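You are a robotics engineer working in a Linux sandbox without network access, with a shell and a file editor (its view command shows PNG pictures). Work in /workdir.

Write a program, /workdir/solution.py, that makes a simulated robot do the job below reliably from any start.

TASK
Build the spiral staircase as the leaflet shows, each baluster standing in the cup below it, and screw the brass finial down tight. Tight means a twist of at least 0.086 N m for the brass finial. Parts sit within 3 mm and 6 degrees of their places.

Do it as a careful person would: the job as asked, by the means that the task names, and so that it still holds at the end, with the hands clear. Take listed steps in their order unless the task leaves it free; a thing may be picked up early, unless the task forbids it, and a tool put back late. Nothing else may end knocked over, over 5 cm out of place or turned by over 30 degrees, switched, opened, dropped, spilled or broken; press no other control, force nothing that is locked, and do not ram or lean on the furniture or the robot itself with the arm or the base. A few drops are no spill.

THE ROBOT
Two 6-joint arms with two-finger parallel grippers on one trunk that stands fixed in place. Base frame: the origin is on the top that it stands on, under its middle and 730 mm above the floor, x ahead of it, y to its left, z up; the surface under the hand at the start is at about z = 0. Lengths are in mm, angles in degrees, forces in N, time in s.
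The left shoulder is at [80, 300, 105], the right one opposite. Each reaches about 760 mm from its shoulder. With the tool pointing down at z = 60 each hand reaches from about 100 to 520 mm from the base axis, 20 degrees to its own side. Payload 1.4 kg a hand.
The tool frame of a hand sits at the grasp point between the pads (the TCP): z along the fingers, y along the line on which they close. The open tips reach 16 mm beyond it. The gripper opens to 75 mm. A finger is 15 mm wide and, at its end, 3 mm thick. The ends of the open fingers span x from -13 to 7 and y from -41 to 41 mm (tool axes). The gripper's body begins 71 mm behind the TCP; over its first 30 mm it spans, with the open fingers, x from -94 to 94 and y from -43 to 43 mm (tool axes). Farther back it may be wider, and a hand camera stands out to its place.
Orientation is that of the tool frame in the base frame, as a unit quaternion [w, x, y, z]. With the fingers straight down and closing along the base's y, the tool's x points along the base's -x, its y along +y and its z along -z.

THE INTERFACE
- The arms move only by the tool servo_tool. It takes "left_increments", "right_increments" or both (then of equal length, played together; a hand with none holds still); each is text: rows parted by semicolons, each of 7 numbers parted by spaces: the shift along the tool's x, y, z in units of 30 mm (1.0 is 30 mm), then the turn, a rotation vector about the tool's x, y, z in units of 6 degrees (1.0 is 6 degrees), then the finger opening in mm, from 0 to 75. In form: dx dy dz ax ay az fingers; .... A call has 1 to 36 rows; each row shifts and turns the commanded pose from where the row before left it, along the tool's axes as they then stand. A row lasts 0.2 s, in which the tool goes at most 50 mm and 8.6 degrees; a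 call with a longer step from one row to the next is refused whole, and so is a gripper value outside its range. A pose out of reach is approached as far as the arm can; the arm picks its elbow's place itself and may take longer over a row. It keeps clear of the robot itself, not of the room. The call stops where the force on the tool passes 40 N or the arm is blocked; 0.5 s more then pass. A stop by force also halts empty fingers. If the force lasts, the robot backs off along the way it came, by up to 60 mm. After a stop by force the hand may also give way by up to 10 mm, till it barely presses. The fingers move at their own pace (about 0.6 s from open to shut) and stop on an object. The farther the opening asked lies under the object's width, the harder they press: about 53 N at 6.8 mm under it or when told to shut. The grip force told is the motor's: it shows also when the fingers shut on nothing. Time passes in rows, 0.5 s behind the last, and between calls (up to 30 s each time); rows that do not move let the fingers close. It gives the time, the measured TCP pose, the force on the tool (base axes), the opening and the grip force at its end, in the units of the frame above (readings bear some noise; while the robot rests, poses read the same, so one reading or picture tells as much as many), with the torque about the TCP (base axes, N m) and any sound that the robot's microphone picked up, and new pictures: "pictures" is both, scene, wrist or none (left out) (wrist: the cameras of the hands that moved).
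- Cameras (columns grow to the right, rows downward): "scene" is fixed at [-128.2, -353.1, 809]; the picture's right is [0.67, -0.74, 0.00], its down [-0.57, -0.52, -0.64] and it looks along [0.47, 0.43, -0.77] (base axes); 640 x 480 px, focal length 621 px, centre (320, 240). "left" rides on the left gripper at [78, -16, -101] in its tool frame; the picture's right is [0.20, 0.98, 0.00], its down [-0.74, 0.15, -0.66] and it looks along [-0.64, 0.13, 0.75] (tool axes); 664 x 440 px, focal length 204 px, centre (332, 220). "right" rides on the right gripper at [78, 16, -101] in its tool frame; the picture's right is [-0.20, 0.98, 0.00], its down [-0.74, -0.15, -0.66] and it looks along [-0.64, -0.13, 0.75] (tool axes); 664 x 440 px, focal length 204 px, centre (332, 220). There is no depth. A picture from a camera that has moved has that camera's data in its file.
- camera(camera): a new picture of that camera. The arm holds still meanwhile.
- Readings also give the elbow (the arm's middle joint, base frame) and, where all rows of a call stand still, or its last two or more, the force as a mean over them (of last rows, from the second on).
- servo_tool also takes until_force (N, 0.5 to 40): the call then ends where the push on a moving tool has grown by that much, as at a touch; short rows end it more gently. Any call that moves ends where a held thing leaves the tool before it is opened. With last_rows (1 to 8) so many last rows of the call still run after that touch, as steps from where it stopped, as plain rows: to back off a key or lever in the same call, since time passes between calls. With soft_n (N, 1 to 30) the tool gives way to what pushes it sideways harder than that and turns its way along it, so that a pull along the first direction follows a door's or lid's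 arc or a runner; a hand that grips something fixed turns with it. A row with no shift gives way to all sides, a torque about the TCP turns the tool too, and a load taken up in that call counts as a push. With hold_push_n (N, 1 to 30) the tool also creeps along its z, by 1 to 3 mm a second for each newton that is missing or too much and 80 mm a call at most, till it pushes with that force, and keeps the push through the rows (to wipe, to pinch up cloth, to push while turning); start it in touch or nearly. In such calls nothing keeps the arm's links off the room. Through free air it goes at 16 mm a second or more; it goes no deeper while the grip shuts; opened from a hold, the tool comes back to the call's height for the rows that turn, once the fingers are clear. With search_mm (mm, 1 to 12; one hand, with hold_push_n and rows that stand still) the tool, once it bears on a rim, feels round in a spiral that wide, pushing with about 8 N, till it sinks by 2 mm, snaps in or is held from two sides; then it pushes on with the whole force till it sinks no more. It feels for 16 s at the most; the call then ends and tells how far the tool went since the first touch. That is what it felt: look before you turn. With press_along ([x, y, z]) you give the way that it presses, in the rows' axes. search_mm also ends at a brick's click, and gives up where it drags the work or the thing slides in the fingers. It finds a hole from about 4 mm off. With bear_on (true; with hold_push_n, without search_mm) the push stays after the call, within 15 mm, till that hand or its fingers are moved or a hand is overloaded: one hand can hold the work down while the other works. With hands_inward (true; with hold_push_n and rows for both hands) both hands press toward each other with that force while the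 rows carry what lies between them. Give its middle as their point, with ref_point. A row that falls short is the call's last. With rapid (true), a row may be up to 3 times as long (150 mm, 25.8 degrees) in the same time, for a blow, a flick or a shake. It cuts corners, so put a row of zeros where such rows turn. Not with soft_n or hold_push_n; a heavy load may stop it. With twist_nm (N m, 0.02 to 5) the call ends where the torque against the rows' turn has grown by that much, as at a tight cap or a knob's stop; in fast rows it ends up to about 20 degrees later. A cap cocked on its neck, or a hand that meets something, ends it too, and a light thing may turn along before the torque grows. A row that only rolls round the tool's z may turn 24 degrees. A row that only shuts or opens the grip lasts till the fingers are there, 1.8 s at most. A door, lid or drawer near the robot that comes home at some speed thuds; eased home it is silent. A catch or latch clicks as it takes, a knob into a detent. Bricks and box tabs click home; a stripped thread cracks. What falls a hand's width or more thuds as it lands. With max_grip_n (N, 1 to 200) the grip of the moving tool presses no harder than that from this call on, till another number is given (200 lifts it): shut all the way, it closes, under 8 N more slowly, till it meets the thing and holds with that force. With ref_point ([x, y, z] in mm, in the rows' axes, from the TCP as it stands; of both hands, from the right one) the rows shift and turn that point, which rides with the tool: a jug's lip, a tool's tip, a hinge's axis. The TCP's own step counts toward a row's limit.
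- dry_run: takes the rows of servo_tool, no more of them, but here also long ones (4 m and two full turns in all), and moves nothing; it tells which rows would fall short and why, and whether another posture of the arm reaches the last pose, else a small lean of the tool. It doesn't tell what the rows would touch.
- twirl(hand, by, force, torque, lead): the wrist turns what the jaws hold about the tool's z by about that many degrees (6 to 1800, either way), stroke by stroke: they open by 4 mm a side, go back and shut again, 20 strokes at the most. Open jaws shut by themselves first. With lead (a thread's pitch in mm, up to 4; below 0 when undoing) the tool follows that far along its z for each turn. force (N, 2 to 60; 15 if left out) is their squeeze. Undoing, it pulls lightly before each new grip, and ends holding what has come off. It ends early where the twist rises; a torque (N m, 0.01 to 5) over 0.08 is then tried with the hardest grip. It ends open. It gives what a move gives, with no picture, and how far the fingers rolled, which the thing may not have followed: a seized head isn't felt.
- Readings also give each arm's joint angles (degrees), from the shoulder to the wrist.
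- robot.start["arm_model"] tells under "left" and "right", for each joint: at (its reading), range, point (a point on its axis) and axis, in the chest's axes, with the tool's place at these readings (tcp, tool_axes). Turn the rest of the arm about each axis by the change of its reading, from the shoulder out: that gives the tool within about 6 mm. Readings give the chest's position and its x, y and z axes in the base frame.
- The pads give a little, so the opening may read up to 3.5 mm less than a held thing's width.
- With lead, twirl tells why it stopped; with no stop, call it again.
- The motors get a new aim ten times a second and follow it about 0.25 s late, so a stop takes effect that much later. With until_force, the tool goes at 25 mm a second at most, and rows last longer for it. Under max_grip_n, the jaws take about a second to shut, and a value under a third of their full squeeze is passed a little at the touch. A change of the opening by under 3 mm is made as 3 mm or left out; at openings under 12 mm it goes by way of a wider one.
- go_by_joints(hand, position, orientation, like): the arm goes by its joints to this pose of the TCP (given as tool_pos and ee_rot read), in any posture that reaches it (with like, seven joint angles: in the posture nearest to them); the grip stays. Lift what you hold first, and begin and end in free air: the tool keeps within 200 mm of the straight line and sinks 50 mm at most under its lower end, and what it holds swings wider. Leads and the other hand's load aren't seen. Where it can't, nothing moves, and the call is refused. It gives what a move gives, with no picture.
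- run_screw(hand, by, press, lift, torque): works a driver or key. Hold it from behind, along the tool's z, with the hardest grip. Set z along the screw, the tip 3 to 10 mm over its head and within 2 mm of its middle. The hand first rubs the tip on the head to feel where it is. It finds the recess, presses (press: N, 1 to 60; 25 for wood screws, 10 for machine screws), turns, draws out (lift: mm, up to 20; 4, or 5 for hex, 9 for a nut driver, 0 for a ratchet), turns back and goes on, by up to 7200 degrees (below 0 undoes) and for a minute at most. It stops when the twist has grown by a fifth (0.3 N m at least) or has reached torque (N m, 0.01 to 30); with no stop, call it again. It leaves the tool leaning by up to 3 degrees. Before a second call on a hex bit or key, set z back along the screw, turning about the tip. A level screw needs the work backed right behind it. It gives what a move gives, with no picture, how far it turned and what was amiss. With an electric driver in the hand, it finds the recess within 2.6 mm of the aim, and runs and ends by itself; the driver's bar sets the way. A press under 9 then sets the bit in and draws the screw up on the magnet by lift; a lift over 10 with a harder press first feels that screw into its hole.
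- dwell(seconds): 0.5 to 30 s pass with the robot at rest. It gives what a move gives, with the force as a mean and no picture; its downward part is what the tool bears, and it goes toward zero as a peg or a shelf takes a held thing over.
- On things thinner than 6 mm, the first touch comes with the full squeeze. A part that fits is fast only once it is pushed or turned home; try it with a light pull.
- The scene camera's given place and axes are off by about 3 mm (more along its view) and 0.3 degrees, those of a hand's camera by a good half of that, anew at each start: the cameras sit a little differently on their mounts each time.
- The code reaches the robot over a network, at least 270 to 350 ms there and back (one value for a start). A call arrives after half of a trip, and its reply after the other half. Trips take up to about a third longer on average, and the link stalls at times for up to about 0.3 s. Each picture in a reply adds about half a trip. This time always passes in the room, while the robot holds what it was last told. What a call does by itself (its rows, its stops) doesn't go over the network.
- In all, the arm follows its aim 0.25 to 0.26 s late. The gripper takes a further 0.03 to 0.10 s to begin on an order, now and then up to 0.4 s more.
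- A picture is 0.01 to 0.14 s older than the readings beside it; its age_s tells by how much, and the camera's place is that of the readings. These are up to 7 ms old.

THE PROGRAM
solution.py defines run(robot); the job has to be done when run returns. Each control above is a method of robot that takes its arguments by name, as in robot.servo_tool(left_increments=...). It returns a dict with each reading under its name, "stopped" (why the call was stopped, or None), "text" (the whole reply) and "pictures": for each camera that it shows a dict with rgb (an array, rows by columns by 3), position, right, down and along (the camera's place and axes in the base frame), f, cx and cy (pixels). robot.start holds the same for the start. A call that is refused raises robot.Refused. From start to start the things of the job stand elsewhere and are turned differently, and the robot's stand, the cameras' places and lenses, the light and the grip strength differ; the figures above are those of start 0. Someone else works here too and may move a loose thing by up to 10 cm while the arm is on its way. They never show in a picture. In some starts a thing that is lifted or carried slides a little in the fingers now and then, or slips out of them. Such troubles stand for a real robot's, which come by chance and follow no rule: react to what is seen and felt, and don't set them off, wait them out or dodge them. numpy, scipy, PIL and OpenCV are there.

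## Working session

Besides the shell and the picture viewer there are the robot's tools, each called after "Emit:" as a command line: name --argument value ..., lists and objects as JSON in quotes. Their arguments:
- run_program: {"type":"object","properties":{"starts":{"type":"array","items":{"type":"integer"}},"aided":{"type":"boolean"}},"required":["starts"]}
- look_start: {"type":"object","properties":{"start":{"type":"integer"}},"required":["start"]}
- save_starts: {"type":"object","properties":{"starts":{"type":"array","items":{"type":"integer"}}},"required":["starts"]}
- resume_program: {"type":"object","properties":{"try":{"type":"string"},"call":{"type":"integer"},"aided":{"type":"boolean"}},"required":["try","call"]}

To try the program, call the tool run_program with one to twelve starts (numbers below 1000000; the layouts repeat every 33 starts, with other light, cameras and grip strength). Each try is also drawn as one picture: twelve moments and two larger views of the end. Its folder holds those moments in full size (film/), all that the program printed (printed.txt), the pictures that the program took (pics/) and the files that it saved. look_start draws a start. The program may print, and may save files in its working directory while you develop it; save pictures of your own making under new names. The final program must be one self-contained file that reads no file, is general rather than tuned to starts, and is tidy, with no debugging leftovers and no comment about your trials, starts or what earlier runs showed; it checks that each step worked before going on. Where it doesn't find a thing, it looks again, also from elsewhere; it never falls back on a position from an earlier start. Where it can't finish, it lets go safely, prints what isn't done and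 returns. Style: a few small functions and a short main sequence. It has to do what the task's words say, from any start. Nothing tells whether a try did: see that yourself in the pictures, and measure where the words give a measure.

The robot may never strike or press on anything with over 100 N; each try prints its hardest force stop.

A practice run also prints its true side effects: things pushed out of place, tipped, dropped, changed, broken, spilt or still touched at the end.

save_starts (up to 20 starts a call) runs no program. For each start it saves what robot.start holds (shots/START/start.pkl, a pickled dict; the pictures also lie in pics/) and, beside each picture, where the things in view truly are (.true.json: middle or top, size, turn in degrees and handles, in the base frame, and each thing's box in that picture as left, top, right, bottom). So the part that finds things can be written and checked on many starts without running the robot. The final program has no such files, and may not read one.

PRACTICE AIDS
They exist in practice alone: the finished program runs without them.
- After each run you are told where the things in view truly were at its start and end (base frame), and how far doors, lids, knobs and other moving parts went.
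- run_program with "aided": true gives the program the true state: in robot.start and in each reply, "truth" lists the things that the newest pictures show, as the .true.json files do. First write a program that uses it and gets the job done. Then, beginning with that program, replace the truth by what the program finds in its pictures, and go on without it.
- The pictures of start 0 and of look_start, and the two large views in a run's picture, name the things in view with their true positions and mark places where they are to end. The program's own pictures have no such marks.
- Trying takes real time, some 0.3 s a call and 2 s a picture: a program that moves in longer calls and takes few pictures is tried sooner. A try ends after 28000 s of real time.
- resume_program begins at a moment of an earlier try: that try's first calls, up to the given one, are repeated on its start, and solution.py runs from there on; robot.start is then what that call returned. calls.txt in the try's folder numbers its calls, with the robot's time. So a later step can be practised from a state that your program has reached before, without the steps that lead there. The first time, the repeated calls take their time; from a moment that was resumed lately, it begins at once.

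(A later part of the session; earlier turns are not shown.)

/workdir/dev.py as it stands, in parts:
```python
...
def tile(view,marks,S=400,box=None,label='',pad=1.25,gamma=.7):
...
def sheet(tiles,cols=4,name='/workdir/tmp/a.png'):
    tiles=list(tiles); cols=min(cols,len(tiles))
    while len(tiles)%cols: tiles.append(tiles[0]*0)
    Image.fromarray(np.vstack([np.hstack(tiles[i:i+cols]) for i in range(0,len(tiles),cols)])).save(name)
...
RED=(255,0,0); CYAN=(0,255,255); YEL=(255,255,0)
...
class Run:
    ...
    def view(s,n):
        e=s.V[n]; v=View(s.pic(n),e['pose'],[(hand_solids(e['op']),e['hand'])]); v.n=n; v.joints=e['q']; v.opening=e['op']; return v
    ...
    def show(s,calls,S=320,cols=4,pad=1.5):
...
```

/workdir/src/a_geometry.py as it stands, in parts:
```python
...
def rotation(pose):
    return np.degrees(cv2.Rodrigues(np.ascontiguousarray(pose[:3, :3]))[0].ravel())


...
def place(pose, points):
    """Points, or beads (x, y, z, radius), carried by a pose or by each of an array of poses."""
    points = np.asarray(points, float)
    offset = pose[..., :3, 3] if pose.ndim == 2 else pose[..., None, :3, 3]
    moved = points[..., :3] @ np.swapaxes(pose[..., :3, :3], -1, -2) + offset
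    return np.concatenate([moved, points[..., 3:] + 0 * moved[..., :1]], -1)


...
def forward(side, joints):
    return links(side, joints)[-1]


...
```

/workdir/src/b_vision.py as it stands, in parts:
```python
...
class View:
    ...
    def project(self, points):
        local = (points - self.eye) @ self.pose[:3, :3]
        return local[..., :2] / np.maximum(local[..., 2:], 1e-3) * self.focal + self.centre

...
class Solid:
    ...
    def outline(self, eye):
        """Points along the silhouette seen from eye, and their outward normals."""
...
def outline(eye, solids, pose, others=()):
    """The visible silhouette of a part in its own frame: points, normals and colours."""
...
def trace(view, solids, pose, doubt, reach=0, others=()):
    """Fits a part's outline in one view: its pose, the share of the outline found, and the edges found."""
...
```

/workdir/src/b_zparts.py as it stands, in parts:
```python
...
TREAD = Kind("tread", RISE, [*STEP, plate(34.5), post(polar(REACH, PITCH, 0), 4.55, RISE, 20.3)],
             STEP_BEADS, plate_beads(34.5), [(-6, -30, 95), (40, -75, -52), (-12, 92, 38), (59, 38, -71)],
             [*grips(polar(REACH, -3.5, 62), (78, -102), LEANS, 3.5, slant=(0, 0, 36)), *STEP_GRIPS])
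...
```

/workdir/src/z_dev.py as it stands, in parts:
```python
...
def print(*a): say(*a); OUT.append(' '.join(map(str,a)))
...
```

```bash
cd /workdir; cat src/e_find.py src/f_survey.py src/g_plan.py
```

```text
# ---------------------------------------------------------------- finding things in pictures

def presence(views, points, layer, doubt=0.2):
    """How well the views agree that there is something of a colour at each point."""
    total = 0
    for view in views:
        weight = np.minimum(1.5 * view.focal / norm(points - view.eye, axis=-1, keepdims=True), 1.2) ** 2
        total = total + weight * view.marks_at(points)
    return total[..., layer] / (total[..., FREE] + doubt)


def woodiness(views, xs, ys):
    """How much like bare wood a rectangle of the table top looks, as rows of equal x."""
    return presence(views, np.stack(np.meshgrid(xs, ys, [0.0], indexing="ij"), -1)[:, :, 0], WOOD, 0.01)


def steepest(places, profile):
    """Where a profile falls most."""
    return places[6 + np.argmax(np.convolve(profile, np.repeat([-1, 1], 6), "valid"))]


def find_walls(views, base=None):
    """The wall at the left and, round the base, the two leaflets and the other kit, as convex bodies."""
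    ys = np.arange(330.0, 1000, 4)
    across = woodiness(views, np.arange(120.0, 420, 10), ys).mean(0)
    walls = [[(0, -1, 0, ys[np.argmax(np.cumsum(across - np.percentile(across, 90) + 0.2))] - 8)]]
    if base is not None:
        x, y = base[:2, 3]
        xs = np.arange(x + 60, x + 290, 3)
        foot = min(steepest(xs, woodiness(views, xs, y + np.arange(side, side + 100, 5)).mean(1)) for side in (-80, 60)) - 5
        ys = np.arange(y + 30, y - 290, -3)
        end = steepest(ys, -woodiness(views, foot + np.arange(15, 40, 4), ys).mean(0))
        ys = np.arange(end - 100, end - 280, -4)
        kit = steepest(ys, woodiness(views, foot - np.arange(150, 290, 8), ys).mean(0))
        face = (-1, 0, 0.22, foot)
        walls += [[face, (0, -1, 0, end - 5), (0, 0, 1, -275)], [face, (0, 1, 0, 55 - kit)],
                  *([(0, 1, 0, aside - kit), (-1, 0, 0, foot - front), (0, 0, 1, -height)]
                    for aside, front, height in ((0, 310, 20), (8, 125, 88), (150, 310, 155)))]
    return walls


def see_base(view, built):
    """The base's pose in a view, told from its half turn by the green things on it; or None."""
    pose = find_base(view)
    if pose is None:
        return None
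    greens = np.vstack([polar(REACH, SOCKET, 6), polar(REACH, FIRST_CUP, 2),
                        *(place(inv(built[0].pose) @ part.pose, part.kind.skeleton[:, :3]) for part in built[1:4])])
    poses = np.array([pose, pose @ turn(z=180)])
    scores = presence([view], place(poses, greens), GREEN, 0.01).mean(1)
    return poses[scores.argmax()] if np.ptp(scores) > 0.2 else None


def levelled(base):
    """The base's pose, set flat on the table unless it clearly is not."""
    flat = shift(*base[:2, 3], DECK) @ turn(z=bearing(base[:3, 0]))
    return flat if base[2, 2] > np.cos(np.radians(1.2)) else base


def spots(views, middle, extent, kind, height):
    """The places at some height over the table where a part's colour shows most."""
    steps = np.arange(-extent, extent, 3.0)
    grid = np.stack(np.meshgrid(middle[0] + steps, middle[1] + steps, [height]), -1)[:, :, 0]
    found = blur(presence(views, grid, kind.colour), 1)
    peaks = (found == cv2.dilate(found, np.ones((9, 9)))) & (found > 0.15)
    return grid[peaks][np.argsort(-found[peaks])]


def match(views, kind, origin, rests):
    """The pose near an origin in which a part's skeleton lies best on its colour, and how well."""
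    poses = np.array([shift(*origin) @ joint_turns(2, np.arange(0, 360, 8)) @ rest for rest in rests]).reshape(-1, 4, 4)
    dice = np.random.default_rng(0)
    for size in (1, 1, 0.7, 0.5, 0.3, 0):
        scores = presence(views, place(poses, kind.skeleton[:, :3]), kind.colour).mean(1)
        best = poses[np.argsort(-scores)[:4]]
        poses = np.array([*best, *(shift(*dice.normal(0, [2, 2, 1.5]) * size) @ pose
                                   @ about(kind.skeleton[0, :3], turn(*dice.normal(0, 3.5 * size, 3) * [1, 1, not kind.round]))
                                   for pose in best for _ in range(40 * (size > 0)))])
    return best[0], scores.max()


def verify(views, kind, pose, others=()):
    """Refines a pose by the outline in the nearest views; also tells what share of the outline they show."""
    middle = place(pose, kind.skeleton[:, :3])
    clear = [view.marks_at(middle)[:, FREE].mean() ** 3 / norm(view.eye - middle[0]) for view in views]
    fits = [(view, *trace(view, kind.solids, pose, [3] * 6, 6, others)) for view in np.take(views, np.argsort(clear)[:-6:-1])]
    fits = [fit for fit in sorted(fits, key=lambda fit: -fit[2])[:3] if fit[2] > 0.2]
    if len(fits) < 2:
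        return pose, 0.0
    pose = fuse([(view, 0, edges) for view, _, _, edges in fits], [pose], [[4, 4, 4, 5, 5, 5]])[0]
    return pose, np.mean([fit[2] for fit in fits])


def find_parts(room, views, middle, extent, fallen=False):
    """Adds to the room those of the missing parts that the views show. fallen: they may lie on any side."""
    def taken(points):
        known = np.vstack([part.beads() for part in room.parts])
        return (norm(points[:, None, :3] - known[:, :3], axis=2) < known[:, 3] + 3).any(1)

    for kind in (LANDING, TREAD, SLEEVE, NEWEL, FINIAL):
        standing = kind in (SLEEVE, NEWEL) and not fallen
        rests = kind.rests if fallen else kind.rests[:1] if standing else kind.rests[1:] if kind is FINIAL else kind.rests[:2]
        places = spots(views, middle, extent, kind, 35 if standing else 10) if room.missing(kind) else np.empty((0, 3))
        outside = np.min([plane_gaps(np.pad(places, ((0, 0), (0, 1)))[:, None], wall) for wall in room.walls], 0) > 0
        places = places[outside & ~taken(places)][:8 if kind.round else 26]
        guesses = [match(views, kind, [*spot[:2], 2], rests) for spot in places]
        fits = [(*verify(views, kind, pose), score) for pose, score in guesses if score > (0.65 if kind is FINIAL else 0.3)]
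        for pose, share, score in sorted(fits, key=lambda fit: -fit[1] - fit[2] / 2):
            if room.missing(kind) and share > kind.share and taken(place(pose, kind.skeleton)).mean() < 0.4:
                room.loose.append(Part(kind, pose))


# ---------------------------------------------------------------- looking round

HIGH = 75.0  # the hand keeps above this while it is not known where everything lies


def viewpoints(room, arm, target, near, far, floor):
    """Joint positions from which an arm's camera sees a point past its own fingers."""
    poses = []
    for heading, lean, across, below, distance in room.dice.uniform([-70, 0, -25, 8, near], [70, 75, 25, 22, far], (900, 5)):
        hand = tool((0, 0, 0), bearing(target - arm.root) + heading, lean)
        seen = arm.mount[:3, 3] + (turn(x=across) @ turn(y=-below))[:3, 2] * distance
        poses.append(shift(*target - place(hand, seen)) @ hand)
    joints = arm.solve(poses)
    return joints[(room.clearance(arm, joints, load=arm.load, floor=floor) > 28) & (slack(joints) > 4)]


def tour(room, arm, part, count):
    """Views of the place of a part from postures as unlike each other as can be."""
    visited = [arm.aim]
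    for _ in range(count):
        choices = viewpoints(room, arm, part.pose[:3, 3], 170, 400 if arm is room.left else 480, HIGH)
        if len(choices):
            visited.append(choices[np.argmax(norm(choices[:, None] - np.array(visited), axis=2).min(1))])
            with suppress(Trouble):
                room.travel(arm, visited[-1], HIGH)
                yield arm.look()


def sweep(room, arm, azimuths, views):
    """Looks over the table from close to an arm's foot, minding the wall as it comes into view."""
    for azimuth in azimuths:
        room.walls = find_walls(views)
        goal = arm.solve(tool(arm.root + polar(160, azimuth, 195), azimuth, 12))
        with suppress(Trouble):
            if room.clearance(arm, goal)[0] > 20:
                room.travel(arm, goal, 150)
                views.append(arm.look())
    room.park(arm)


def study(room, arm, views, count):
    """Calibrates an arm on the base's tiles. The base may be moved meanwhile."""
    sightings, bases, cost = [], [room.base], 0.0
    earlier = [view for view in views if view.arm is arm and arm is room.left]
    for view in chain(earlier, tour(room, arm, room.built[0], 2 * count)):
        views += [view] * (view not in views)
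        seen = see_base(arm.place_view(view), room.built)
        if seen is not None:
            sighting, before = (view.joints, inv(view.pose) @ seen), cost
            moved = calibrate(arm, [*sightings, (*sighting, len(bases))], [*bases, seen])
            stayed = calibrate(arm, [*sightings, (*sighting, len(bases) - 1)], bases)
            bases, cost = moved if moved[1] + 15 < stayed[1] else stayed
            sightings.append((*sighting, len(bases) - 1))
            room.move_base(levelled(calibrate(arm, sightings, bases)[0][-1]))
        if len(sightings) >= count:
            break
    room.park(arm)
    if len(sightings) < 2 and arm is room.left:
        raise Trouble("the left camera does not make out the base")


def rise(arm):
    """Lifts a hand straight up, then draws it in over everything."""
    arm.anchor()
    position = arm.pose()[:3, 3]
    outward = bearing(position - arm.root)
    arm.follow(arm.line(tool([*position[:2], 140], bearing(-arm.pose()[:3, 0]), 5)))
    arm.grip(20)
    arm.follow(arm.line(tool([*position[:2], 270], outward, 38), 25))
    arm.follow(arm.line(tool(arm.root + polar(180, outward, 270), outward, 38), 25))


def survey(room):
    """Finds the base, what stands round it and the loose parts, and calibrates both arms."""
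    views = [room.scene(), room.left.look(), room.right.look()]
    for arm in room.arms:
        rise(arm)
    sweep(room, room.left, (0, 35, 70, -35, -70), views)
    sweep(room, room.right, (60, 25, -10), views)
    base = next((seen for view in views for seen in [see_base(view, [])] if seen is not None), None)
    if base is None:
        raise Trouble("the base is nowhere to be seen")
    room.built.append(Part(BASE, shift(*base[:2, 3], DECK) @ turn(z=bearing(base[:3, 0]))))
    views = views[1:]
    for arm, count in ((room.left, 10), (room.right, 5)):
        room.walls = find_walls([view.arm.place_view(view) for view in views], room.base)
        study(room, arm, views, count)
    room.walls = find_walls([view.arm.place_view(view) for view in views], room.base)
    for corner in ((250, -250), (-220, -50), (0, 220), (-150, -300), (0, 0)):
        find_parts(room, views, room.base[:2, 3], 450)
        if not any(room.missing(kind) for kind in ORDER):
            break
        views += look_round(room, Part(BASE, shift(*corner) @ room.base), 3)


def look_round(room, part, count):
    """Views of the place of a part by a free hand: the left one, if that gets near enough."""
    views = []
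    for arm in room.arms:
        if not arm.load and len(views) < count and (arm is room.right or norm(part.pose[:3, 3] - arm.root) < 600):
            arm.grip(20)
            views += tour(room, arm, part, count)
            room.park(arm)
    return views


def search(room, kind, last):
    """Looks for a missing part: on the pole, round where it last was, then all over the table."""
    for extent, corner in ((180, None), (450, (-200, 0)), (450, (0, -250)), (450, (0, 220)), (450, (220, -250))):
        place_ = Part(kind, shift(*last[:2]) if corner is None else shift(*corner) @ room.base)
        views = look_round(room, place_, 5)
        if views and kind is ORDER[len(room.built) - 1]:
            pose, _ = match(views, kind, room.next_seat(kind)[0][:3, 3], kind.rests[:1])
            pose, share = verify(views, kind, pose, [(part.kind.solids, part.pose) for part in room.built[-4:]])
            if share > kind.share:
                room.loose.append(Part(kind, pose))
        for fallen in (False, True) if views else ():
            find_parts(room, views, place_.pose[:2, 3], extent, fallen)
        if not room.missing(kind):
            return
    raise Trouble(f"a {kind.name} is nowhere to be seen")


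def relocate(room):
    """Finds the base anew."""
    for attempt in range(3):
        for view in [*look_round(room, room.built[0], 2), room.scene()]:
            seen = see_base(view, room.built)
            if seen is not None and (view.hand or attempt):
                return room.move_base(levelled(seen))
    raise Trouble("the base is nowhere to be seen")


# ---------------------------------------------------------------- choosing grips and ways

LEAST, STANDOFF = 3.0, 36.0  # the narrowest gap allowed; how far from a grip the hand begins and ends
HOVER, LOW = 12.0, 7.0  # heights of a held part over an entry and over its seat
TURNS = np.arange(-150.0, 261, 5)  # by which a part on the pole may stand ahead of its place


def backed(poses, distance):
    """Tool poses drawn back and up."""
    poses = np.array(poses)
    poses[..., :3, 3] += distance * unit([0, 0, 1] - poses[..., :3, 2])
    return poses


def without(parts, part):
    return [other for other in parts if other is not part]


def strain(comfort):
    return np.where(comfort > LEAST, (np.maximum(14 - comfort, 0) / 2.5) ** 2, np.inf)


@lru_cache(maxsize=None)
def fits_round(kind, grip):
    """Whether the open hand gets to a grip without touching the part itself."""
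    poses = np.array([backed(grip.pose, d) for d in np.linspace(0, STANDOFF, 4)])
    return hand_gaps(kind.beads, poses, grip.opening).min() > 2.5


def access(room, arm, kind, poses, choices, others, lift=45.0):
    """The cost of getting to a part and lifting it, for each of its poses and each of some grips."""
    costs = np.full((len(poses), len(choices)), np.inf)
    for opening in {grip.opening for grip in choices}:
        same = np.array([grip.opening == opening and fits_round(kind, grip) for grip in choices])
        tools = np.array(poses)[:, None] @ np.array([grip.pose for grip in choices])[same]
        coming = room.comfort(arm, [backed(tools, d) for d in np.linspace(0, STANDOFF, 4)], opening=opening, parts=others)
        going = room.comfort(arm, [shift(z=h) @ tools for h in (lift / 2, lift)], opening=opening - 10, parts=others)
        costs[:, same] = strain(np.vstack([coming, going]).min(0))
    return costs + [grip.cost + 15 * room.failures[grip] for grip in choices]


class Plan:
    """The ways in which the left hand can bring the next part to its seat."""

    def __init__(self, room, kind, others):
        self.room, self.kind, self.others, self.ways = room, kind, others, {}
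        self.seat, self.entry = room.next_seat(kind)
        self.grips = [grip for grip in kind.grips if grip.held is grip]
        self.release = access(room, room.left, kind, self.seat @ joint_turns(2, TURNS), self.grips, others, LOW)
        self.remaining = np.where(kind.round | (TURNS == 0), 0, np.inf)  # the cost of seating a part that rests at a turn
        for here in np.flatnonzero((TURNS >= 10) & (TURNS <= 200) & (not kind.round)):
            self.remaining[here] = self.best_turn(TURNS[here])[0]

    def best_turn(self, angle):
        """The cost, grip and new turn of the best way to bring a part that rests on the pole round toward its place."""
        here, home = (abs(TURNS - value).argmin() for value in (angle, 0))
        way = np.linspace(here, home, abs(here - home) + 1).round().astype(int)
        costs = np.maximum.accumulate(self.release[way]) + self.remaining[way, None] + 30
        there, grip = np.unravel_index(costs.argmin(), costs.shape)
        return costs.min(), self.grips[grip], TURNS[way[there]]

    def way_down(self, grip):
        """The cost and the (height, turn) steps of the best way from over the entry to just over the seat."""
        if grip not in self.ways:
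            self.ways[grip] = self.search(grip, self.release[:, self.grips.index(grip)] + self.remaining)
        return self.ways[grip]

    def search(self, grip, endings):
        heights = np.linspace(LOW, self.entry + HOVER, int(self.entry / 12) + 2)
        steps = np.stack(np.meshgrid(heights, TURNS, indexing="ij"), -1).reshape(-1, 2)
        if not self.kind.round:  # low down, the rail has to stay ahead of the baluster before it
            steps = steps[(abs(steps[:, 1] - 103) < 100) | (steps[:, 0] > 62) | (steps == [LOW, 0]).all(1)]
        if endings.min() < np.inf:
            poses = self.seat @ joint_turns(2, steps[:, 1])
            poses[:, :3, 3] += steps[:, :1] * self.seat[:3, 2]
            strains = strain(self.room.comfort(self.room.left, poses @ grip.pose, opening=grip.opening - 10, parts=self.others))
            steps, strains = steps[strains < np.inf], strains[strains < np.inf]
        if endings.min() == np.inf or not (steps[:, 0] == heights[-1]).any():
            return np.inf, None
        apart, top = abs(steps[:, None] - steps) / [12, 5], steps[:, 0] == heights[-1]
        lengths = (apart < 1.4).all(2) * (norm(apart, axis=2) * (1 + strains) / 10 + (top * strains)[:, None])
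        lengths, before, _ = dijkstra(lengths, indices=np.flatnonzero(top), return_predecessors=True, min_only=True)
        costs = np.where(steps[:, 0] == LOW, lengths + endings[np.searchsorted(TURNS, steps[:, 1])], np.inf)
        return costs.min(), steps[trail(before, costs.argmin())]

    def taking(self, poses, others, dead_end=np.inf):
        """The cost of the whole step for each pose of a loose part and each of its grips."""
        costs = access(self.room, self.room.left, self.kind, poses, self.kind.grips, others)
        return costs + [min(self.way_down(grip.held)[0], dead_end) if column.min() < np.inf else 0
                        for grip, column in zip(self.kind.grips, costs.T)]

    def best_pick(self, parts):
        """The loose part to take next and the grip for it, or None."""
        costs = np.vstack([self.taking([part.pose], without(self.others, part)) for part in parts])
        part, grip = np.unravel_index(costs.argmin(), costs.shape)
        return (parts[part], self.kind.grips[grip]) if costs.min() < np.inf else None

    def best_restaging(self, arm, part):
        """The cost, grip and new resting pose of the best way for an arm to put a part within the left hand's means."""
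        kind, others, best = self.kind, without(self.others, part), (np.inf, None, None)
        first = access(self.room, arm, kind, [part.pose], kind.grips, others)[0]
        choices = [kind.grips[i] for i in np.argsort(first)[:min(12, (first < np.inf).sum())]]
        rest = shift(*-place(kind.rests[1], kind.skeleton[:, :3]).mean(0)[:2]) @ kind.rests[1]
        for tried, spot in enumerate(free_spots(self.room, others) if choices else ()):
            poses = shift(*spot) @ joint_turns(2, np.arange(0, 360, 20)) @ rest
            costs = access(self.room, arm, kind, poses, [grip.held for grip in choices], others) + np.sort(first)[:len(choices)]
            poses, costs = poses[costs.min(1) < np.inf], costs[costs.min(1) < np.inf]
            if len(poses):
                costs += self.taking(poses, others, dead_end=300).min(1)[:, None]
                pose, grip = np.unravel_index(costs.argmin(), costs.shape)
                best = min(best, (costs.min(), choices[grip], poses[pose]), key=lambda option: option[0])
            if best[0] < first.min() + 15 * tried:
                break
        return best


def free_spots(room, others):
    """Places on the table just in front of the robot, the roomiest first."""
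    spots = np.array([(x, y, 0) for x in (130, 170) for y in range(-200, 641, 40)], float)
    beads = np.c_[spots + [0, 0, 40], np.full(len(spots), 55)][:, None]
    gaps = np.min([bead_gaps(beads, np.vstack([room.mast, *(part.beads() for part in others)])),
                   *(plane_gaps(beads, wall) for wall in room.walls), norm(spots - room.left.root, axis=1) - 170], 0)
    return spots[np.argsort(-gaps)[:(gaps > 0).sum()]]
```

```bash
cd /workdir; cat runs/027_start3/log.txt | cut -c1-230 | tail -70; ls runs/027_start3 | head; cat dev.py | tail -40 | cut -c1-260
```

```text
  41    87 study  left .. 10
  77   184 study  right .. 5
  87   214    found; missing []
  87   214 walls [ 858.   542.1  542.1 -201.8 -193.8  -51.8  320.8] base [391.1 538.8  14. ] -69
  87   214 left [-0.6  0.5  0.2 -1.  -1.3 -0.3] [ 5.   5.3 -3. ] [-0.  -1.2 -0. ]
  87   214 right [ 0.2  0.4  0.  -0.2  0.2 -0.7] [ 3.2  5.8 -2.2] [-0.1 -0.   0. ]
  87   214     base [391.1 538.8 109. ] y-69 T[386 533 109] y-70 t0
  87   214     landing [419.3 710.3  35.4] y-171 T[415 705  34] y-172 t7
  87   214     tread [ 77.5 460.2  34.2] y3 T[ 73 457  35] y2 t17
  87   214     tread [275.2 372.3  41. ] y-90 T[270 368  42] y-90 t0
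  87   214     tread [460.3 276.7  41.4] y-90 T[454 271  42] y-90 t0
  87   214     tread [280.8 262.4  39.5] y-84 T[275 257  42] y-84 t0
  87   214     tread [138.4 582.4  33.9] y131 T[134 578  35] y131 t17
  87   214     tread [185.7 802.6  35.2] y30 T[182 796  35] y30 t17
  87   214     tread [462.  385.2  37.8] y22 T[454 376  40] y22 t17
  87   214     sleeve [247.7 525.4  31.8] y16 T[242 520  33] y-90 t0
  87   214     newel [247.8 474.9  37.6] y-3 T[242 470  39] y-90 t0
  87   214     finial [156.5 458.2   6.2] y-93 T[151 454   9] y-165 t93
  87   214 STEP 1 newel post cpu 24 mem 178
  87   214 take  left newel@[248. 475.   4.] ~0/40
  91   238    refit True newel [247.  473.5  37.9] y-2 T[242 470  39] y-90 t0 lag[ 0.2 -0.4 -2. ] Lf0.72 Lf0.90 Lf0.86 Ln0.73
  93   243    refit True newel [246.8 473.9  39.6] y-1 T[242 470  39] y-90 t0 lag[-1.   0.2 -2. ] Ln0.75
  95   247    refit True newel [248.1 475.9  37.7] y1 T[242 470  39] y-90 t0 lag[-0.8 -0.1 -1.9] Ln0.77
 102   270    took hand[ 3.7 -0.1  3.8][-0.9 -1.7  0.1] w6.7 Ln0.77
 102   270 STEP 1 newel post cpu 25 mem 178
 102   270 thread   70.0
 106   281    sight [ 0.6 -1.1 21.6] a70.2 hand[ 4.1 -0.1  3.6][-1.  -1.9  0.1] w6.7 lag[-0.1 -0.3  0.8] Ln0.90 Lb0.93 base [392.2 539.3] T[386 533 109] y-70 t0
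 108   285    sight [-0.1 -1.1 12.7] a70.0 hand[ 3.8 -0.   1.6][-0.6 -2.   0.2] w6.7 lag[-0.5 -0.4 -0.7] Ln0.84 Lb1.00 base [392.4 539.3] T[386 533 109] y-70 t0
 112   296    sight [ 0.1  1.6 16.9] a70.0 hand[ 4.8 -0.   3.1][-0.9 -2.1  0.2] w6.7 lag[0.  0.4 0.4] Ln0.95 Lb0.97 base [391.9 539.4] T[386 533 109] y-70 t0
 117   314    sight [ 0.2  0.9 -1.1] a70.1 hand[ 4.5 -0.1  1.9][-0.6 -2.2  0.4] w6.7 lag[0.9 0.7 1. ] Ln1.00 Lb0.94 base [391.8 539.9] T[386 533 109] y-70 t0
 120   321    accept True [-0.2  0.5 -1. ] [ 0.5 -0.  70.4] newel [331.9 536.2  47.7] y1 T[325 530  48] y-150 t0 Ln0.78 Lb1.00
 120   321 STEP 2 tread cpu 26 mem 178
 120   321 take  left tread@[171. 570.   2.] -102/40
 124   333    refit True tread [139.2 584.   34.2] y130 T[134 578  35] y131 t17 lag[-0.5 -1.5 -3.1] Lt0.99
 126   338    refit True tread [139.1 584.7  35.1] y131 T[134 578  35] y131 t17 lag[ 0.1 -0.8 -0.3] Lt0.86
 128   342    refit True tread [138.9 584.4  34.9] y131 T[134 578  35] y131 t17 lag[ 0.6 -0.9 -0.9] Lt0.90
 134   361    took hand[0.6 0.4 0.8][ 0.7 -0.   0.1] w3.1 Lt0.84
 134   361 STEP 2 tread cpu 29 mem 178
 134   361 thread   -40.0
 137   371    sight [ -0.2   2.  216. ] a-39.6 hand[ 0.4 -0.   0.6][-2.9  0.5  0.6] w3.1 lag[ 0.  -1.1  0.1] Lt0.68 Lr0.85 base [391.3 539. ] T[386 533 109] y-70 t0
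 141   382    sight [ -0.2   0.1 208.7] a-40.6 hand[ 0.4 -0.7  0.4][-3.9  0.5  0.1] w3.1 lag[-0.2  0.   0.4] Lt0.78 Lr0.91 base [390.9 539.5] T[386 533 109] y-70 t0
 143   390    sight [ -0.   -0.1 192. ] a-40.2 hand[ 0.3 -0.7  0.6][-4.4  0.6 -0. ] w3.1 lag[ 0.   0.2 -1.1] Lt0.78 Lr0.96 base [390.9 539.4] T[386 533 109] y-70 t0
 143   390 lower  [390.8 539.5  13.9] ..
 144   399 Trouble: the tread has slipped from the left hand.
 144   399 steady  left
 147   405 steady  right
 148   407 STEP 2 tread cpu 32 mem 178
 148   407 search  tread [341.  528.7 179.6]
 155   426   !! servo_tool None {'heard': 'thud'}
 167   457    found; missing []
 167   457    found; missing []
 167   457 take  left tread@[454. 306.   5.] 78/40
 171   474    refit True tread [461.9 276.1  42.2] y-90 T[454 271  42] y-90 t0 lag[-0.7  0.8 -2.6] Lt0.35 Lt0.39 Lt0.00 Lt0.94
 173   478    refit True tread [462.1 275.6  42. ] y-90 T[454 271  42] y-90 t0 lag[-0.4 -0.5 -2.2] Lt0.96
 176   487    refit True tread [462.5 276.3  42.2] y-90 T[454 271  42] y-90 t0 lag[ 0.3  0.5 -0.2] Lt0.98
 182   506    took hand[ 0.5 -0.4 -0.3][-0.5  0.3 -0.3] w2.8 Lt0.91
 182   506 STEP 2 tread cpu 42 mem 178
 182   506 thread   75.0
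 187   523 Trouble: the base is not where it should be.
 187   523 steady  left
 188   525 steady  right
 189   527 STEP 2 tread cpu 44 mem 178
 189   527 relocate 
 222   615 Trouble: the base is nowhere to be seen.
 222   615 steady  left
 223   617 steady  right
 224   618 STEP 2 tread cpu 46 mem 178
calls.txt
film
film.png
log.pkl
log.txt
pics
printed.txt
solution.py
        if 'pic' in e: e['view']=View(e['pic'],e['pose'],[(hand_solids(e['op']),e['hand'])] if 'hand' in e else ())
    return L
def ortho(view,x0=-100,x1=750,y0=-400,y1=850,res=1.,z=0):
    X,Y=np.meshgrid(np.arange(x1,x0,-res),np.arange(y1,y0,-res),indexing='ij'); P=np.dstack([X,Y,0*X+z]); u=view.project(P)
    im=sample(view.rgb,u); im[((P-view.eye)@view.pose[:3,2]<10)]=0; im=np.ascontiguousarray(im.astype('uint8'))
    for x in range(int(np.ceil(x0/100))*100,x1,100): cv2.line(im,(0,int((x1-x)/res)),(9999,int((x1-x)/res)),(0,255,255),1); cv2.putText(im,str(x),(2,int((x1-x)/res)-2),0,.4,(255,0,0),1)
    for y in range(int(np.ceil(y0/100))*100,y1,100): cv2.line(im,(int((y1-y)/res),0),(int((y1-y)/res),9999),(0,255,255),1); cv2.putText(im,str(y),(int((y1-y)/res)+2,12),0,.4,(255,0,0),1)
    return im
def views(s):
    E,tb=pickle.load(open('/workdir/tmp/views_%d.pkl'%s,'rb'))
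    for e in E: e['view']=View(e['pic'],e['pose'],[(hand_solids(round(e['op'])),e['hand'])] if 'hand' in e else ())
    return E,tb
KINDS=dict(tread=TREAD,landing=LANDING,sleeve=SLEEVE,newel=NEWEL,finial=FINIAL,base=BASE)
class Run:
    "a run of the dev build: its log and pictures"
    def __init__(s,name):
        s.dir=glob.glob('/workdir/runs/%s'%name)[0]; s.L=pickle.load(open(s.dir+'/log.pkl','rb')); s.V={e['n']:e for e in s.L if e['tag']=='view'}; s.T=[e for e in s.L if e['tag']=='trace']; s.files=dict(zip(list(s.V)[::-1],sorted((f[:-4] for f in glob.glob(s.
    def pic(s,n):
        f=s.files[n]; assert f.endswith(n[1]); p=json.load(open(f+'.json')); p['rgb']=np.array(Image.open(f+'.png').convert('RGB')); return p
    def view(s,n):
        e=s.V[n]; v=View(s.pic(n),e['pose'],[(hand_solids(e['op']),e['hand'])]); v.n=n; v.joints=e['q']; v.opening=e['op']; return v
    def room(s,n=None):
        e=[e for e in s.L if e['tag']=='state' and (n is None or e['n']>=n)][0]; S=pickle.loads(e['blob']); part=lambda p:p and Part(KINDS[p[0]],p[1],p[2]); room=Room.__new__(Room); room.dice=np.random.default_rng(0); room.failures=Counter(); arms=[]
        for d in S['arms']:
            a=Arm.__new__(Arm); a.__dict__.update(d); a.load=part(d['load']); a.hold=a.load and a.load.kind.grips[d['hold']]; arms.append(a)
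        room.left,room.right=room.arms=tuple(arms); room.loose=[part(p) for p in S['loose']]; room.built=[part(p) for p in S['built']]; room.walls=S['walls']; room.mast=S['mast']; room.n=e['n']; return room
    def views(s,room,lo=0,hi=None):
        out=[]
        for n in s.V:
            if lo<=n[0]<=(room.n if hi is None else hi): v=s.view(n); v.arm=room.arms[n[1]=='right']; out.append(v.arm.place_view(v))
        return out
    def show(s,calls,S=320,cols=4,pad=1.5):
        out=[]
        for n in [n for n in s.V if n[0] in calls]:
            v=s.view(n); T=[e for e in s.T if e['n']==n][-3:]; M=[]
            for e in T:
                v.pose=e['vpose']; so=[post((0,0,0),2.7,-e['len'],0,BRASS)] if e['kind']=='rod' else KINDS[e['kind']].solids
                M+=[(contour(v,so,e['fit']),RED),(contour(v,so,e['prior'])[::3],CYAN)]
            out.append(tile(v,[(np.vstack([m for m,_ in M]),None),*M],S,label='%d%s %s'%(n[0],n[1][0],' '.join('%.2f'%e['share'] for e in T)),pad=pad) if M else tile(v,[],S,box=(0,-112,664),label=n))
        sheet(out,cols)
```

```bash
cd /workdir; sed -n 140,160p runs/027_start3/calls.txt | cut -c1-330; cat runs/027_start3/printed.txt | cut -c1-300 | head -20; ls runs/027_start3/film
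```

```text
140 382.5 s servo_tool
141 382.9 s camera
142 390.0 s servo_tool
143 390.4 s camera
144 398.6 s servo_tool
145 399.9 s dwell
146 401.2 s servo_tool
147 405.4 s servo_tool
148 406.8 s dwell
149 407.9 s servo_tool
150 409.1 s go_by_joints
151 417.1 s servo_tool
152 418.4 s servo_tool
153 418.7 s camera
154 420.1 s go_by_joints
155 425.7 s servo_tool
156 426.0 s camera
157 427.4 s go_by_joints
158 433.2 s servo_tool
159 433.7 s camera
160 435.0 s go_by_joints
built 1 real 516 troubles 3 ['Trouble: the base is nowhere to be seen.']
00_0s.png
01_19s.png
02_54s.png
03_81s.png
04_115s.png
05_146s.png
06_212s.png
07_277s.png
08_352s.png
09_442s.png
10_557s.png
11_619s.png
```

View /workdir/runs/027_start3/film.png

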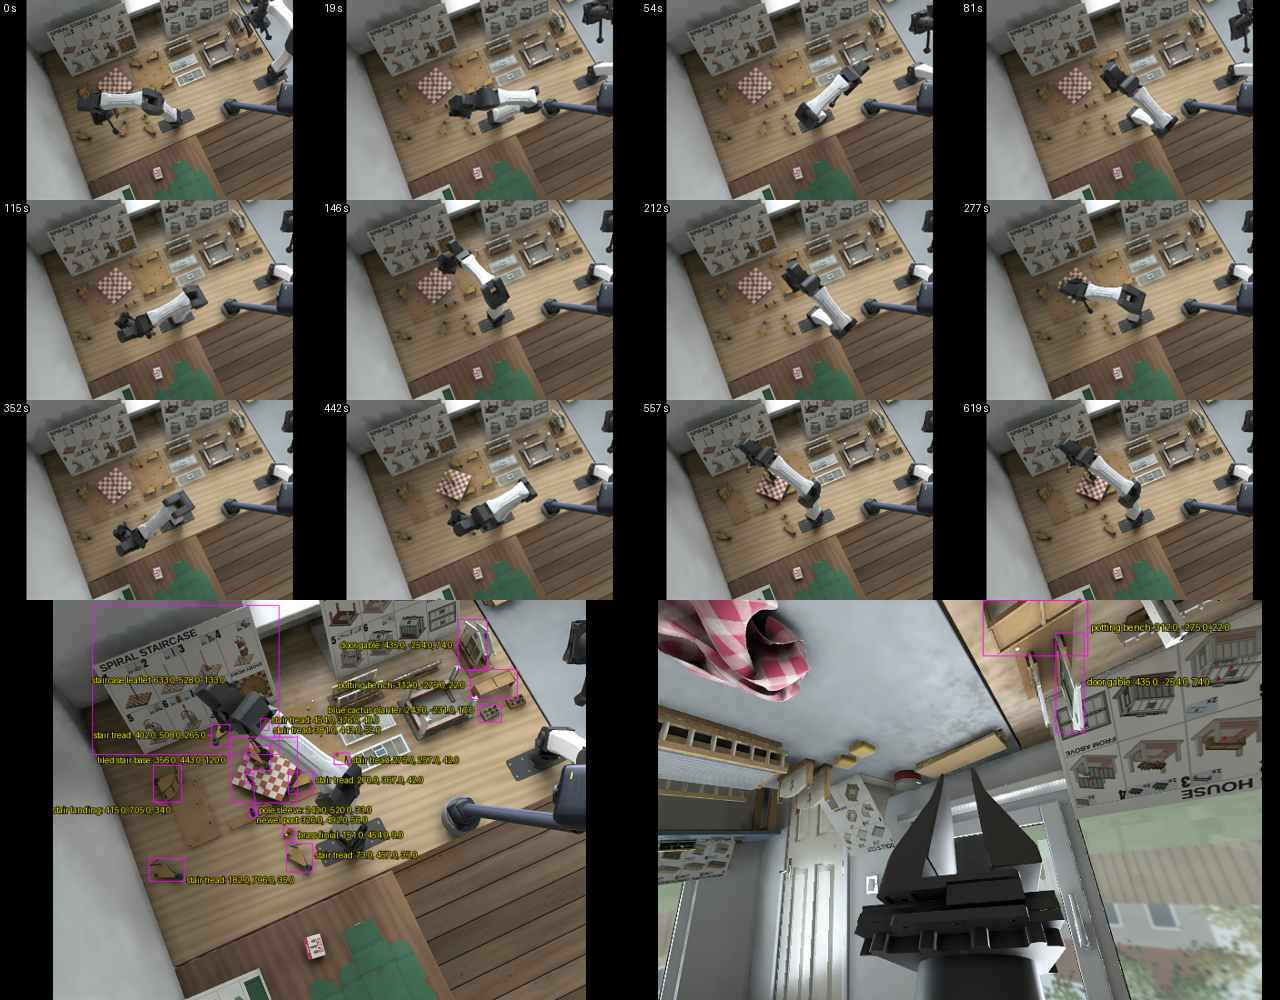

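```bash
cd /workdir; export OMP_NUM_THREADS=1 OPENBLAS_NUM_THREADS=1; python - <<'E' 2>&1 | cut -c1-220
from dev import *
np.set_printoptions(precision=1,suppress=True,linewidth=200)
R=Run('027_start3')
R.show([141,143,153,156,159],S=420,cols=3)
for e in R.L:
    if e['tag']=='rest' and 140<=e['n']<=160: print(e['n'],e['arm'],e['aim'],e['q']-e['aim'],e['lag'],forward(1,e['aim'])[:3,3])
    if e['tag']=='view' and 140<=e['n'][0]<=160: print(e['n'],[(t['name'][6:],t['centre'],t['yaw'],t['tilt']) for t in e['truth'] if 300<t['centre'][0]<450 and 400<t['centre'][1]<600])
E
```

```text
140 left [-35.   10.   59.5  80.5 113.2  31.2] [-0.   0.1 -0.3  0.2 -0.1 -0.2] [-0.2  0.   0.4] [329.3 542.6 284.1]
(141, 'left') [('stair base', [386.0, 533.0, 109.0], -70.0, 0), ('tread', [357.0, 531.0, 260.0], 174.0, 3), ('post', [325.0, 530.0, 48.0], -150.0, 0)]
142 left [-35.5   8.5  65.   77.3 112.4  31.5] [-0.   0.1  0.1 -0.1 -0.  -0.1] [ 0.   0.2 -1.1] [328.5 543.2 268.6]
(143, 'left') [('stair base', [386.0, 533.0, 109.0], -70.0, 0), ('tread', [357.0, 531.0, 243.0], 175.0, 4), ('post', [325.0, 530.0, 48.0], -150.0, 0)]
147 left [-24.1  14.3  79.4  86.8 126.5  90.4] [-0.8 -2.4 -1.8 -0.9  7.8  0.7] [-7.  25.9 31. ] [337.  493.4 171.1]
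152 left [ -90.    15.1   91.2   83.6   41.4 -102.1] [-0.2 -0.8 -0.  -0.8 -1.1  0.2] [1.7 3.4 5.7] [156.  612.4 134.1]
(153, 'left') []
155 left [-31.1  -7.  109.5  59.4  86.5 -14.8] [-0.5 -0.3 -0.  -0.7  1.1  0.4] [-0.2  5.9  2.2] [294.  442.7 130.2]
(156, 'left') [('stair base', [357.0, 431.0, 124.0], -136.0, 6), ('tread', [380.0, 440.0, 63.0], 2.0, 6), ('post', [326.0, 487.0, 66.0], 155.0, 10)]
158 left [ 31.8 -33.7 134.4  71.6 138.1  78.2] [ 0.3 -0.3 -0.1  0.3 -0.3  0.1] [-0.9 -1.1  0.6] [233.7 304.  121.7]
(159, 'left') [('stair base', [356.0, 443.0, 120.0], -137.0, 8), ('tread', [381.0, 443.0, 59.0], -2.0, 10), ('post', [326.0, 492.0, 56.0], 157.0, 12)]
```

View /workdir/tmp/a.png

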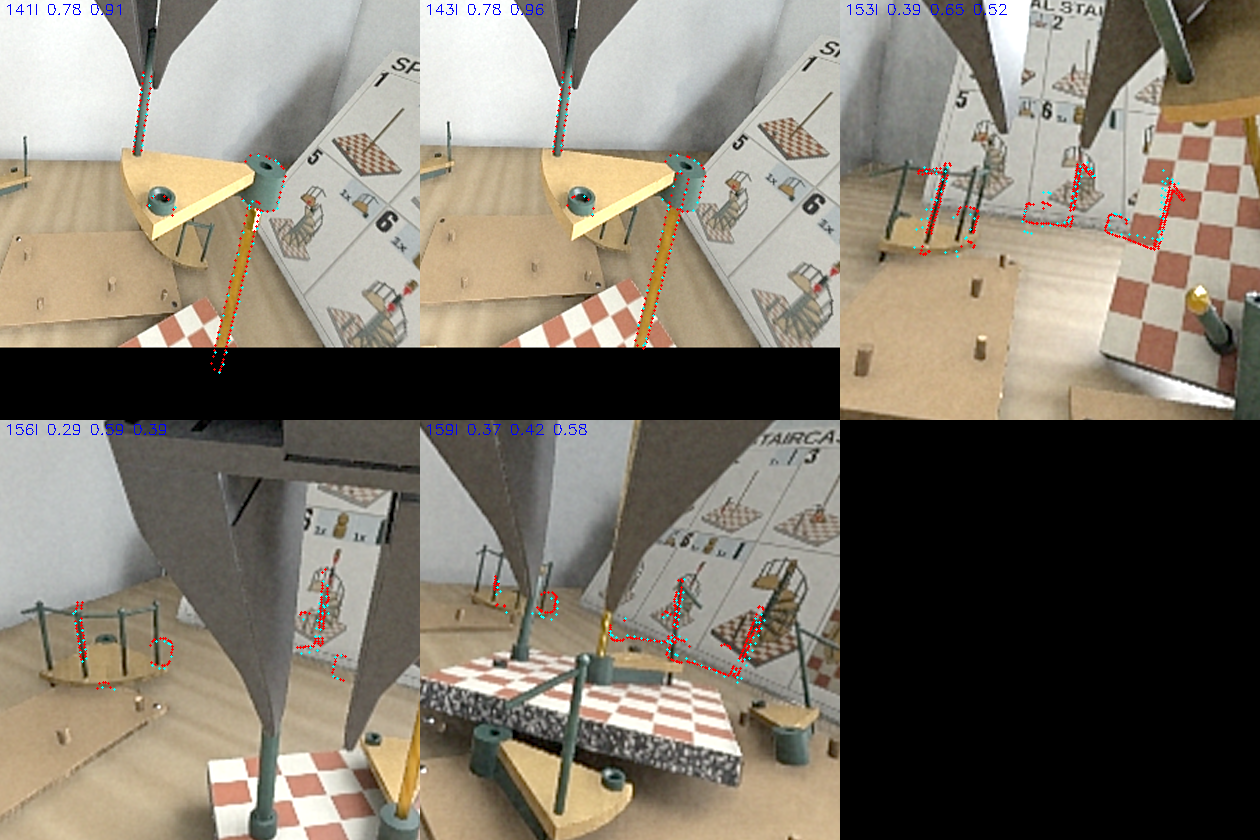

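```bash
cd /workdir; head -30 dev.py | cut -c1-330; export OMP_NUM_THREADS=1 OPENBLAS_NUM_THREADS=1; python - <<'E' 2>&1 | cut -c1-220
from dev import *
np.set_printoptions(precision=1,suppress=True,linewidth=200)
R=Run('027_start3')
out=[]
for n in (134,137,141):
    v=R.view((n,'left')); e=[e for e in R.T if e['n']==v.n and e['kind']=='tread'][0]
    v.pose=e['vpose']
    p,nr,c=outline(v.eye,TREAD.solids,e['prior'],v.hand)
    po,sh,ed=trace(v,TREAD.solids,e['prior'],[2]*6,8)
    print(n,sh,len(p),rotation(inv(e['prior'])@po),(inv(e['prior'])@po)[:3,3], place(inv(e['prior']),v.eye))
    out.append(tile(v,[(v.project(place(e['prior'],p)),CYAN),(ed[1],RED)],630,label=n))
sheet(out,2)
E
```

```text
import sys,glob,pickle,json,time
from PIL import Image
for _f in sorted(glob.glob('/workdir/src/[a-y]_*.py')): exec(compile(open(_f).read(),_f,'exec'))
np.set_printoptions(precision=2,suppress=True,linewidth=180)
def truth(s): 
    return json.load(open(f'/workdir/shots/{s}/pics/000_scene.true.json'))['things']
def tile(view,marks,S=400,box=None,label='',pad=1.25,gamma=.7):
    "marks: list of (world points or pixels, colour)"
    U=[(view.project(m) if m.shape[-1]==3 else m,c) for m,c in marks]
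    if box is None:
        u=U[0][0]; lo,hi=np.clip(u.min(0),0,None),np.minimum(u.max(0),view.rgb.shape[1::-1]); w=max((hi-lo).max(),10)*pad+6; o=(lo+hi)/2-w/2
    else: o=np.array(box[:2],float); w=box[2]
    z=S/w
    im=cv2.warpAffine(np.float32(view.rgb),np.array([[z,0,-o[0]*z],[0,z,-o[1]*z]]),(S,S),flags=cv2.INTER_CUBIC)/255.
    im=np.ascontiguousarray((np.clip(im/max(np.percentile(im,99),.1),0,1)**gamma*255).astype('uint8'))
    for u,c in U:
        if c is not None:
            for p in np.clip((u-o)*z,-99,9999): cv2.circle(im,(int(round(p[0])),int(round(p[1]))),1,c,-1)
    if view.focal<300: im=np.ascontiguousarray(im[::-1,::-1])
    cv2.putText(im,str(label),(4,14),0,.5,(0,0,255),1); return im
def sheet(tiles,cols=4,name='/workdir/tmp/a.png'):
    tiles=list(tiles); cols=min(cols,len(tiles))
    while len(tiles)%cols: tiles.append(tiles[0]*0)
    Image.fromarray(np.vstack([np.hstack(tiles[i:i+cols]) for i in range(0,len(tiles),cols)])).save(name)
def contour(view,shape,pose,others=()): return place(pose,outline(view.eye,shape,pose,[*others,*view.hand])[0])
RED=(255,0,0); CYAN=(0,255,255); YEL=(255,255,0)
def logs(run):
    L=pickle.load(open(glob.glob('/workdir/runs/%s*'%run)[0]+'/log.pkl','rb'))
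    for e in L:
        if 'pic' in e: e['view']=View(e['pic'],e['pose'],[(hand_solids(e['op']),e['hand'])] if 'hand' in e else ())
134 0.8363636363636363 54 [ 0.7 -0.   0.1] [0.6 0.4 0.8] [ 71.5 118.4  90.3]
137 0.6833333333333333 55 [-5.1  0.6 -0.1] [-0.2 -0.7 -0.1] [ 71.1 118.9  88. ]
141 0.7833333333333333 61 [-1.6  0.  -0.5] [-0.1 -0.9 -0.3] [ 71.4 113.   96.1]
```

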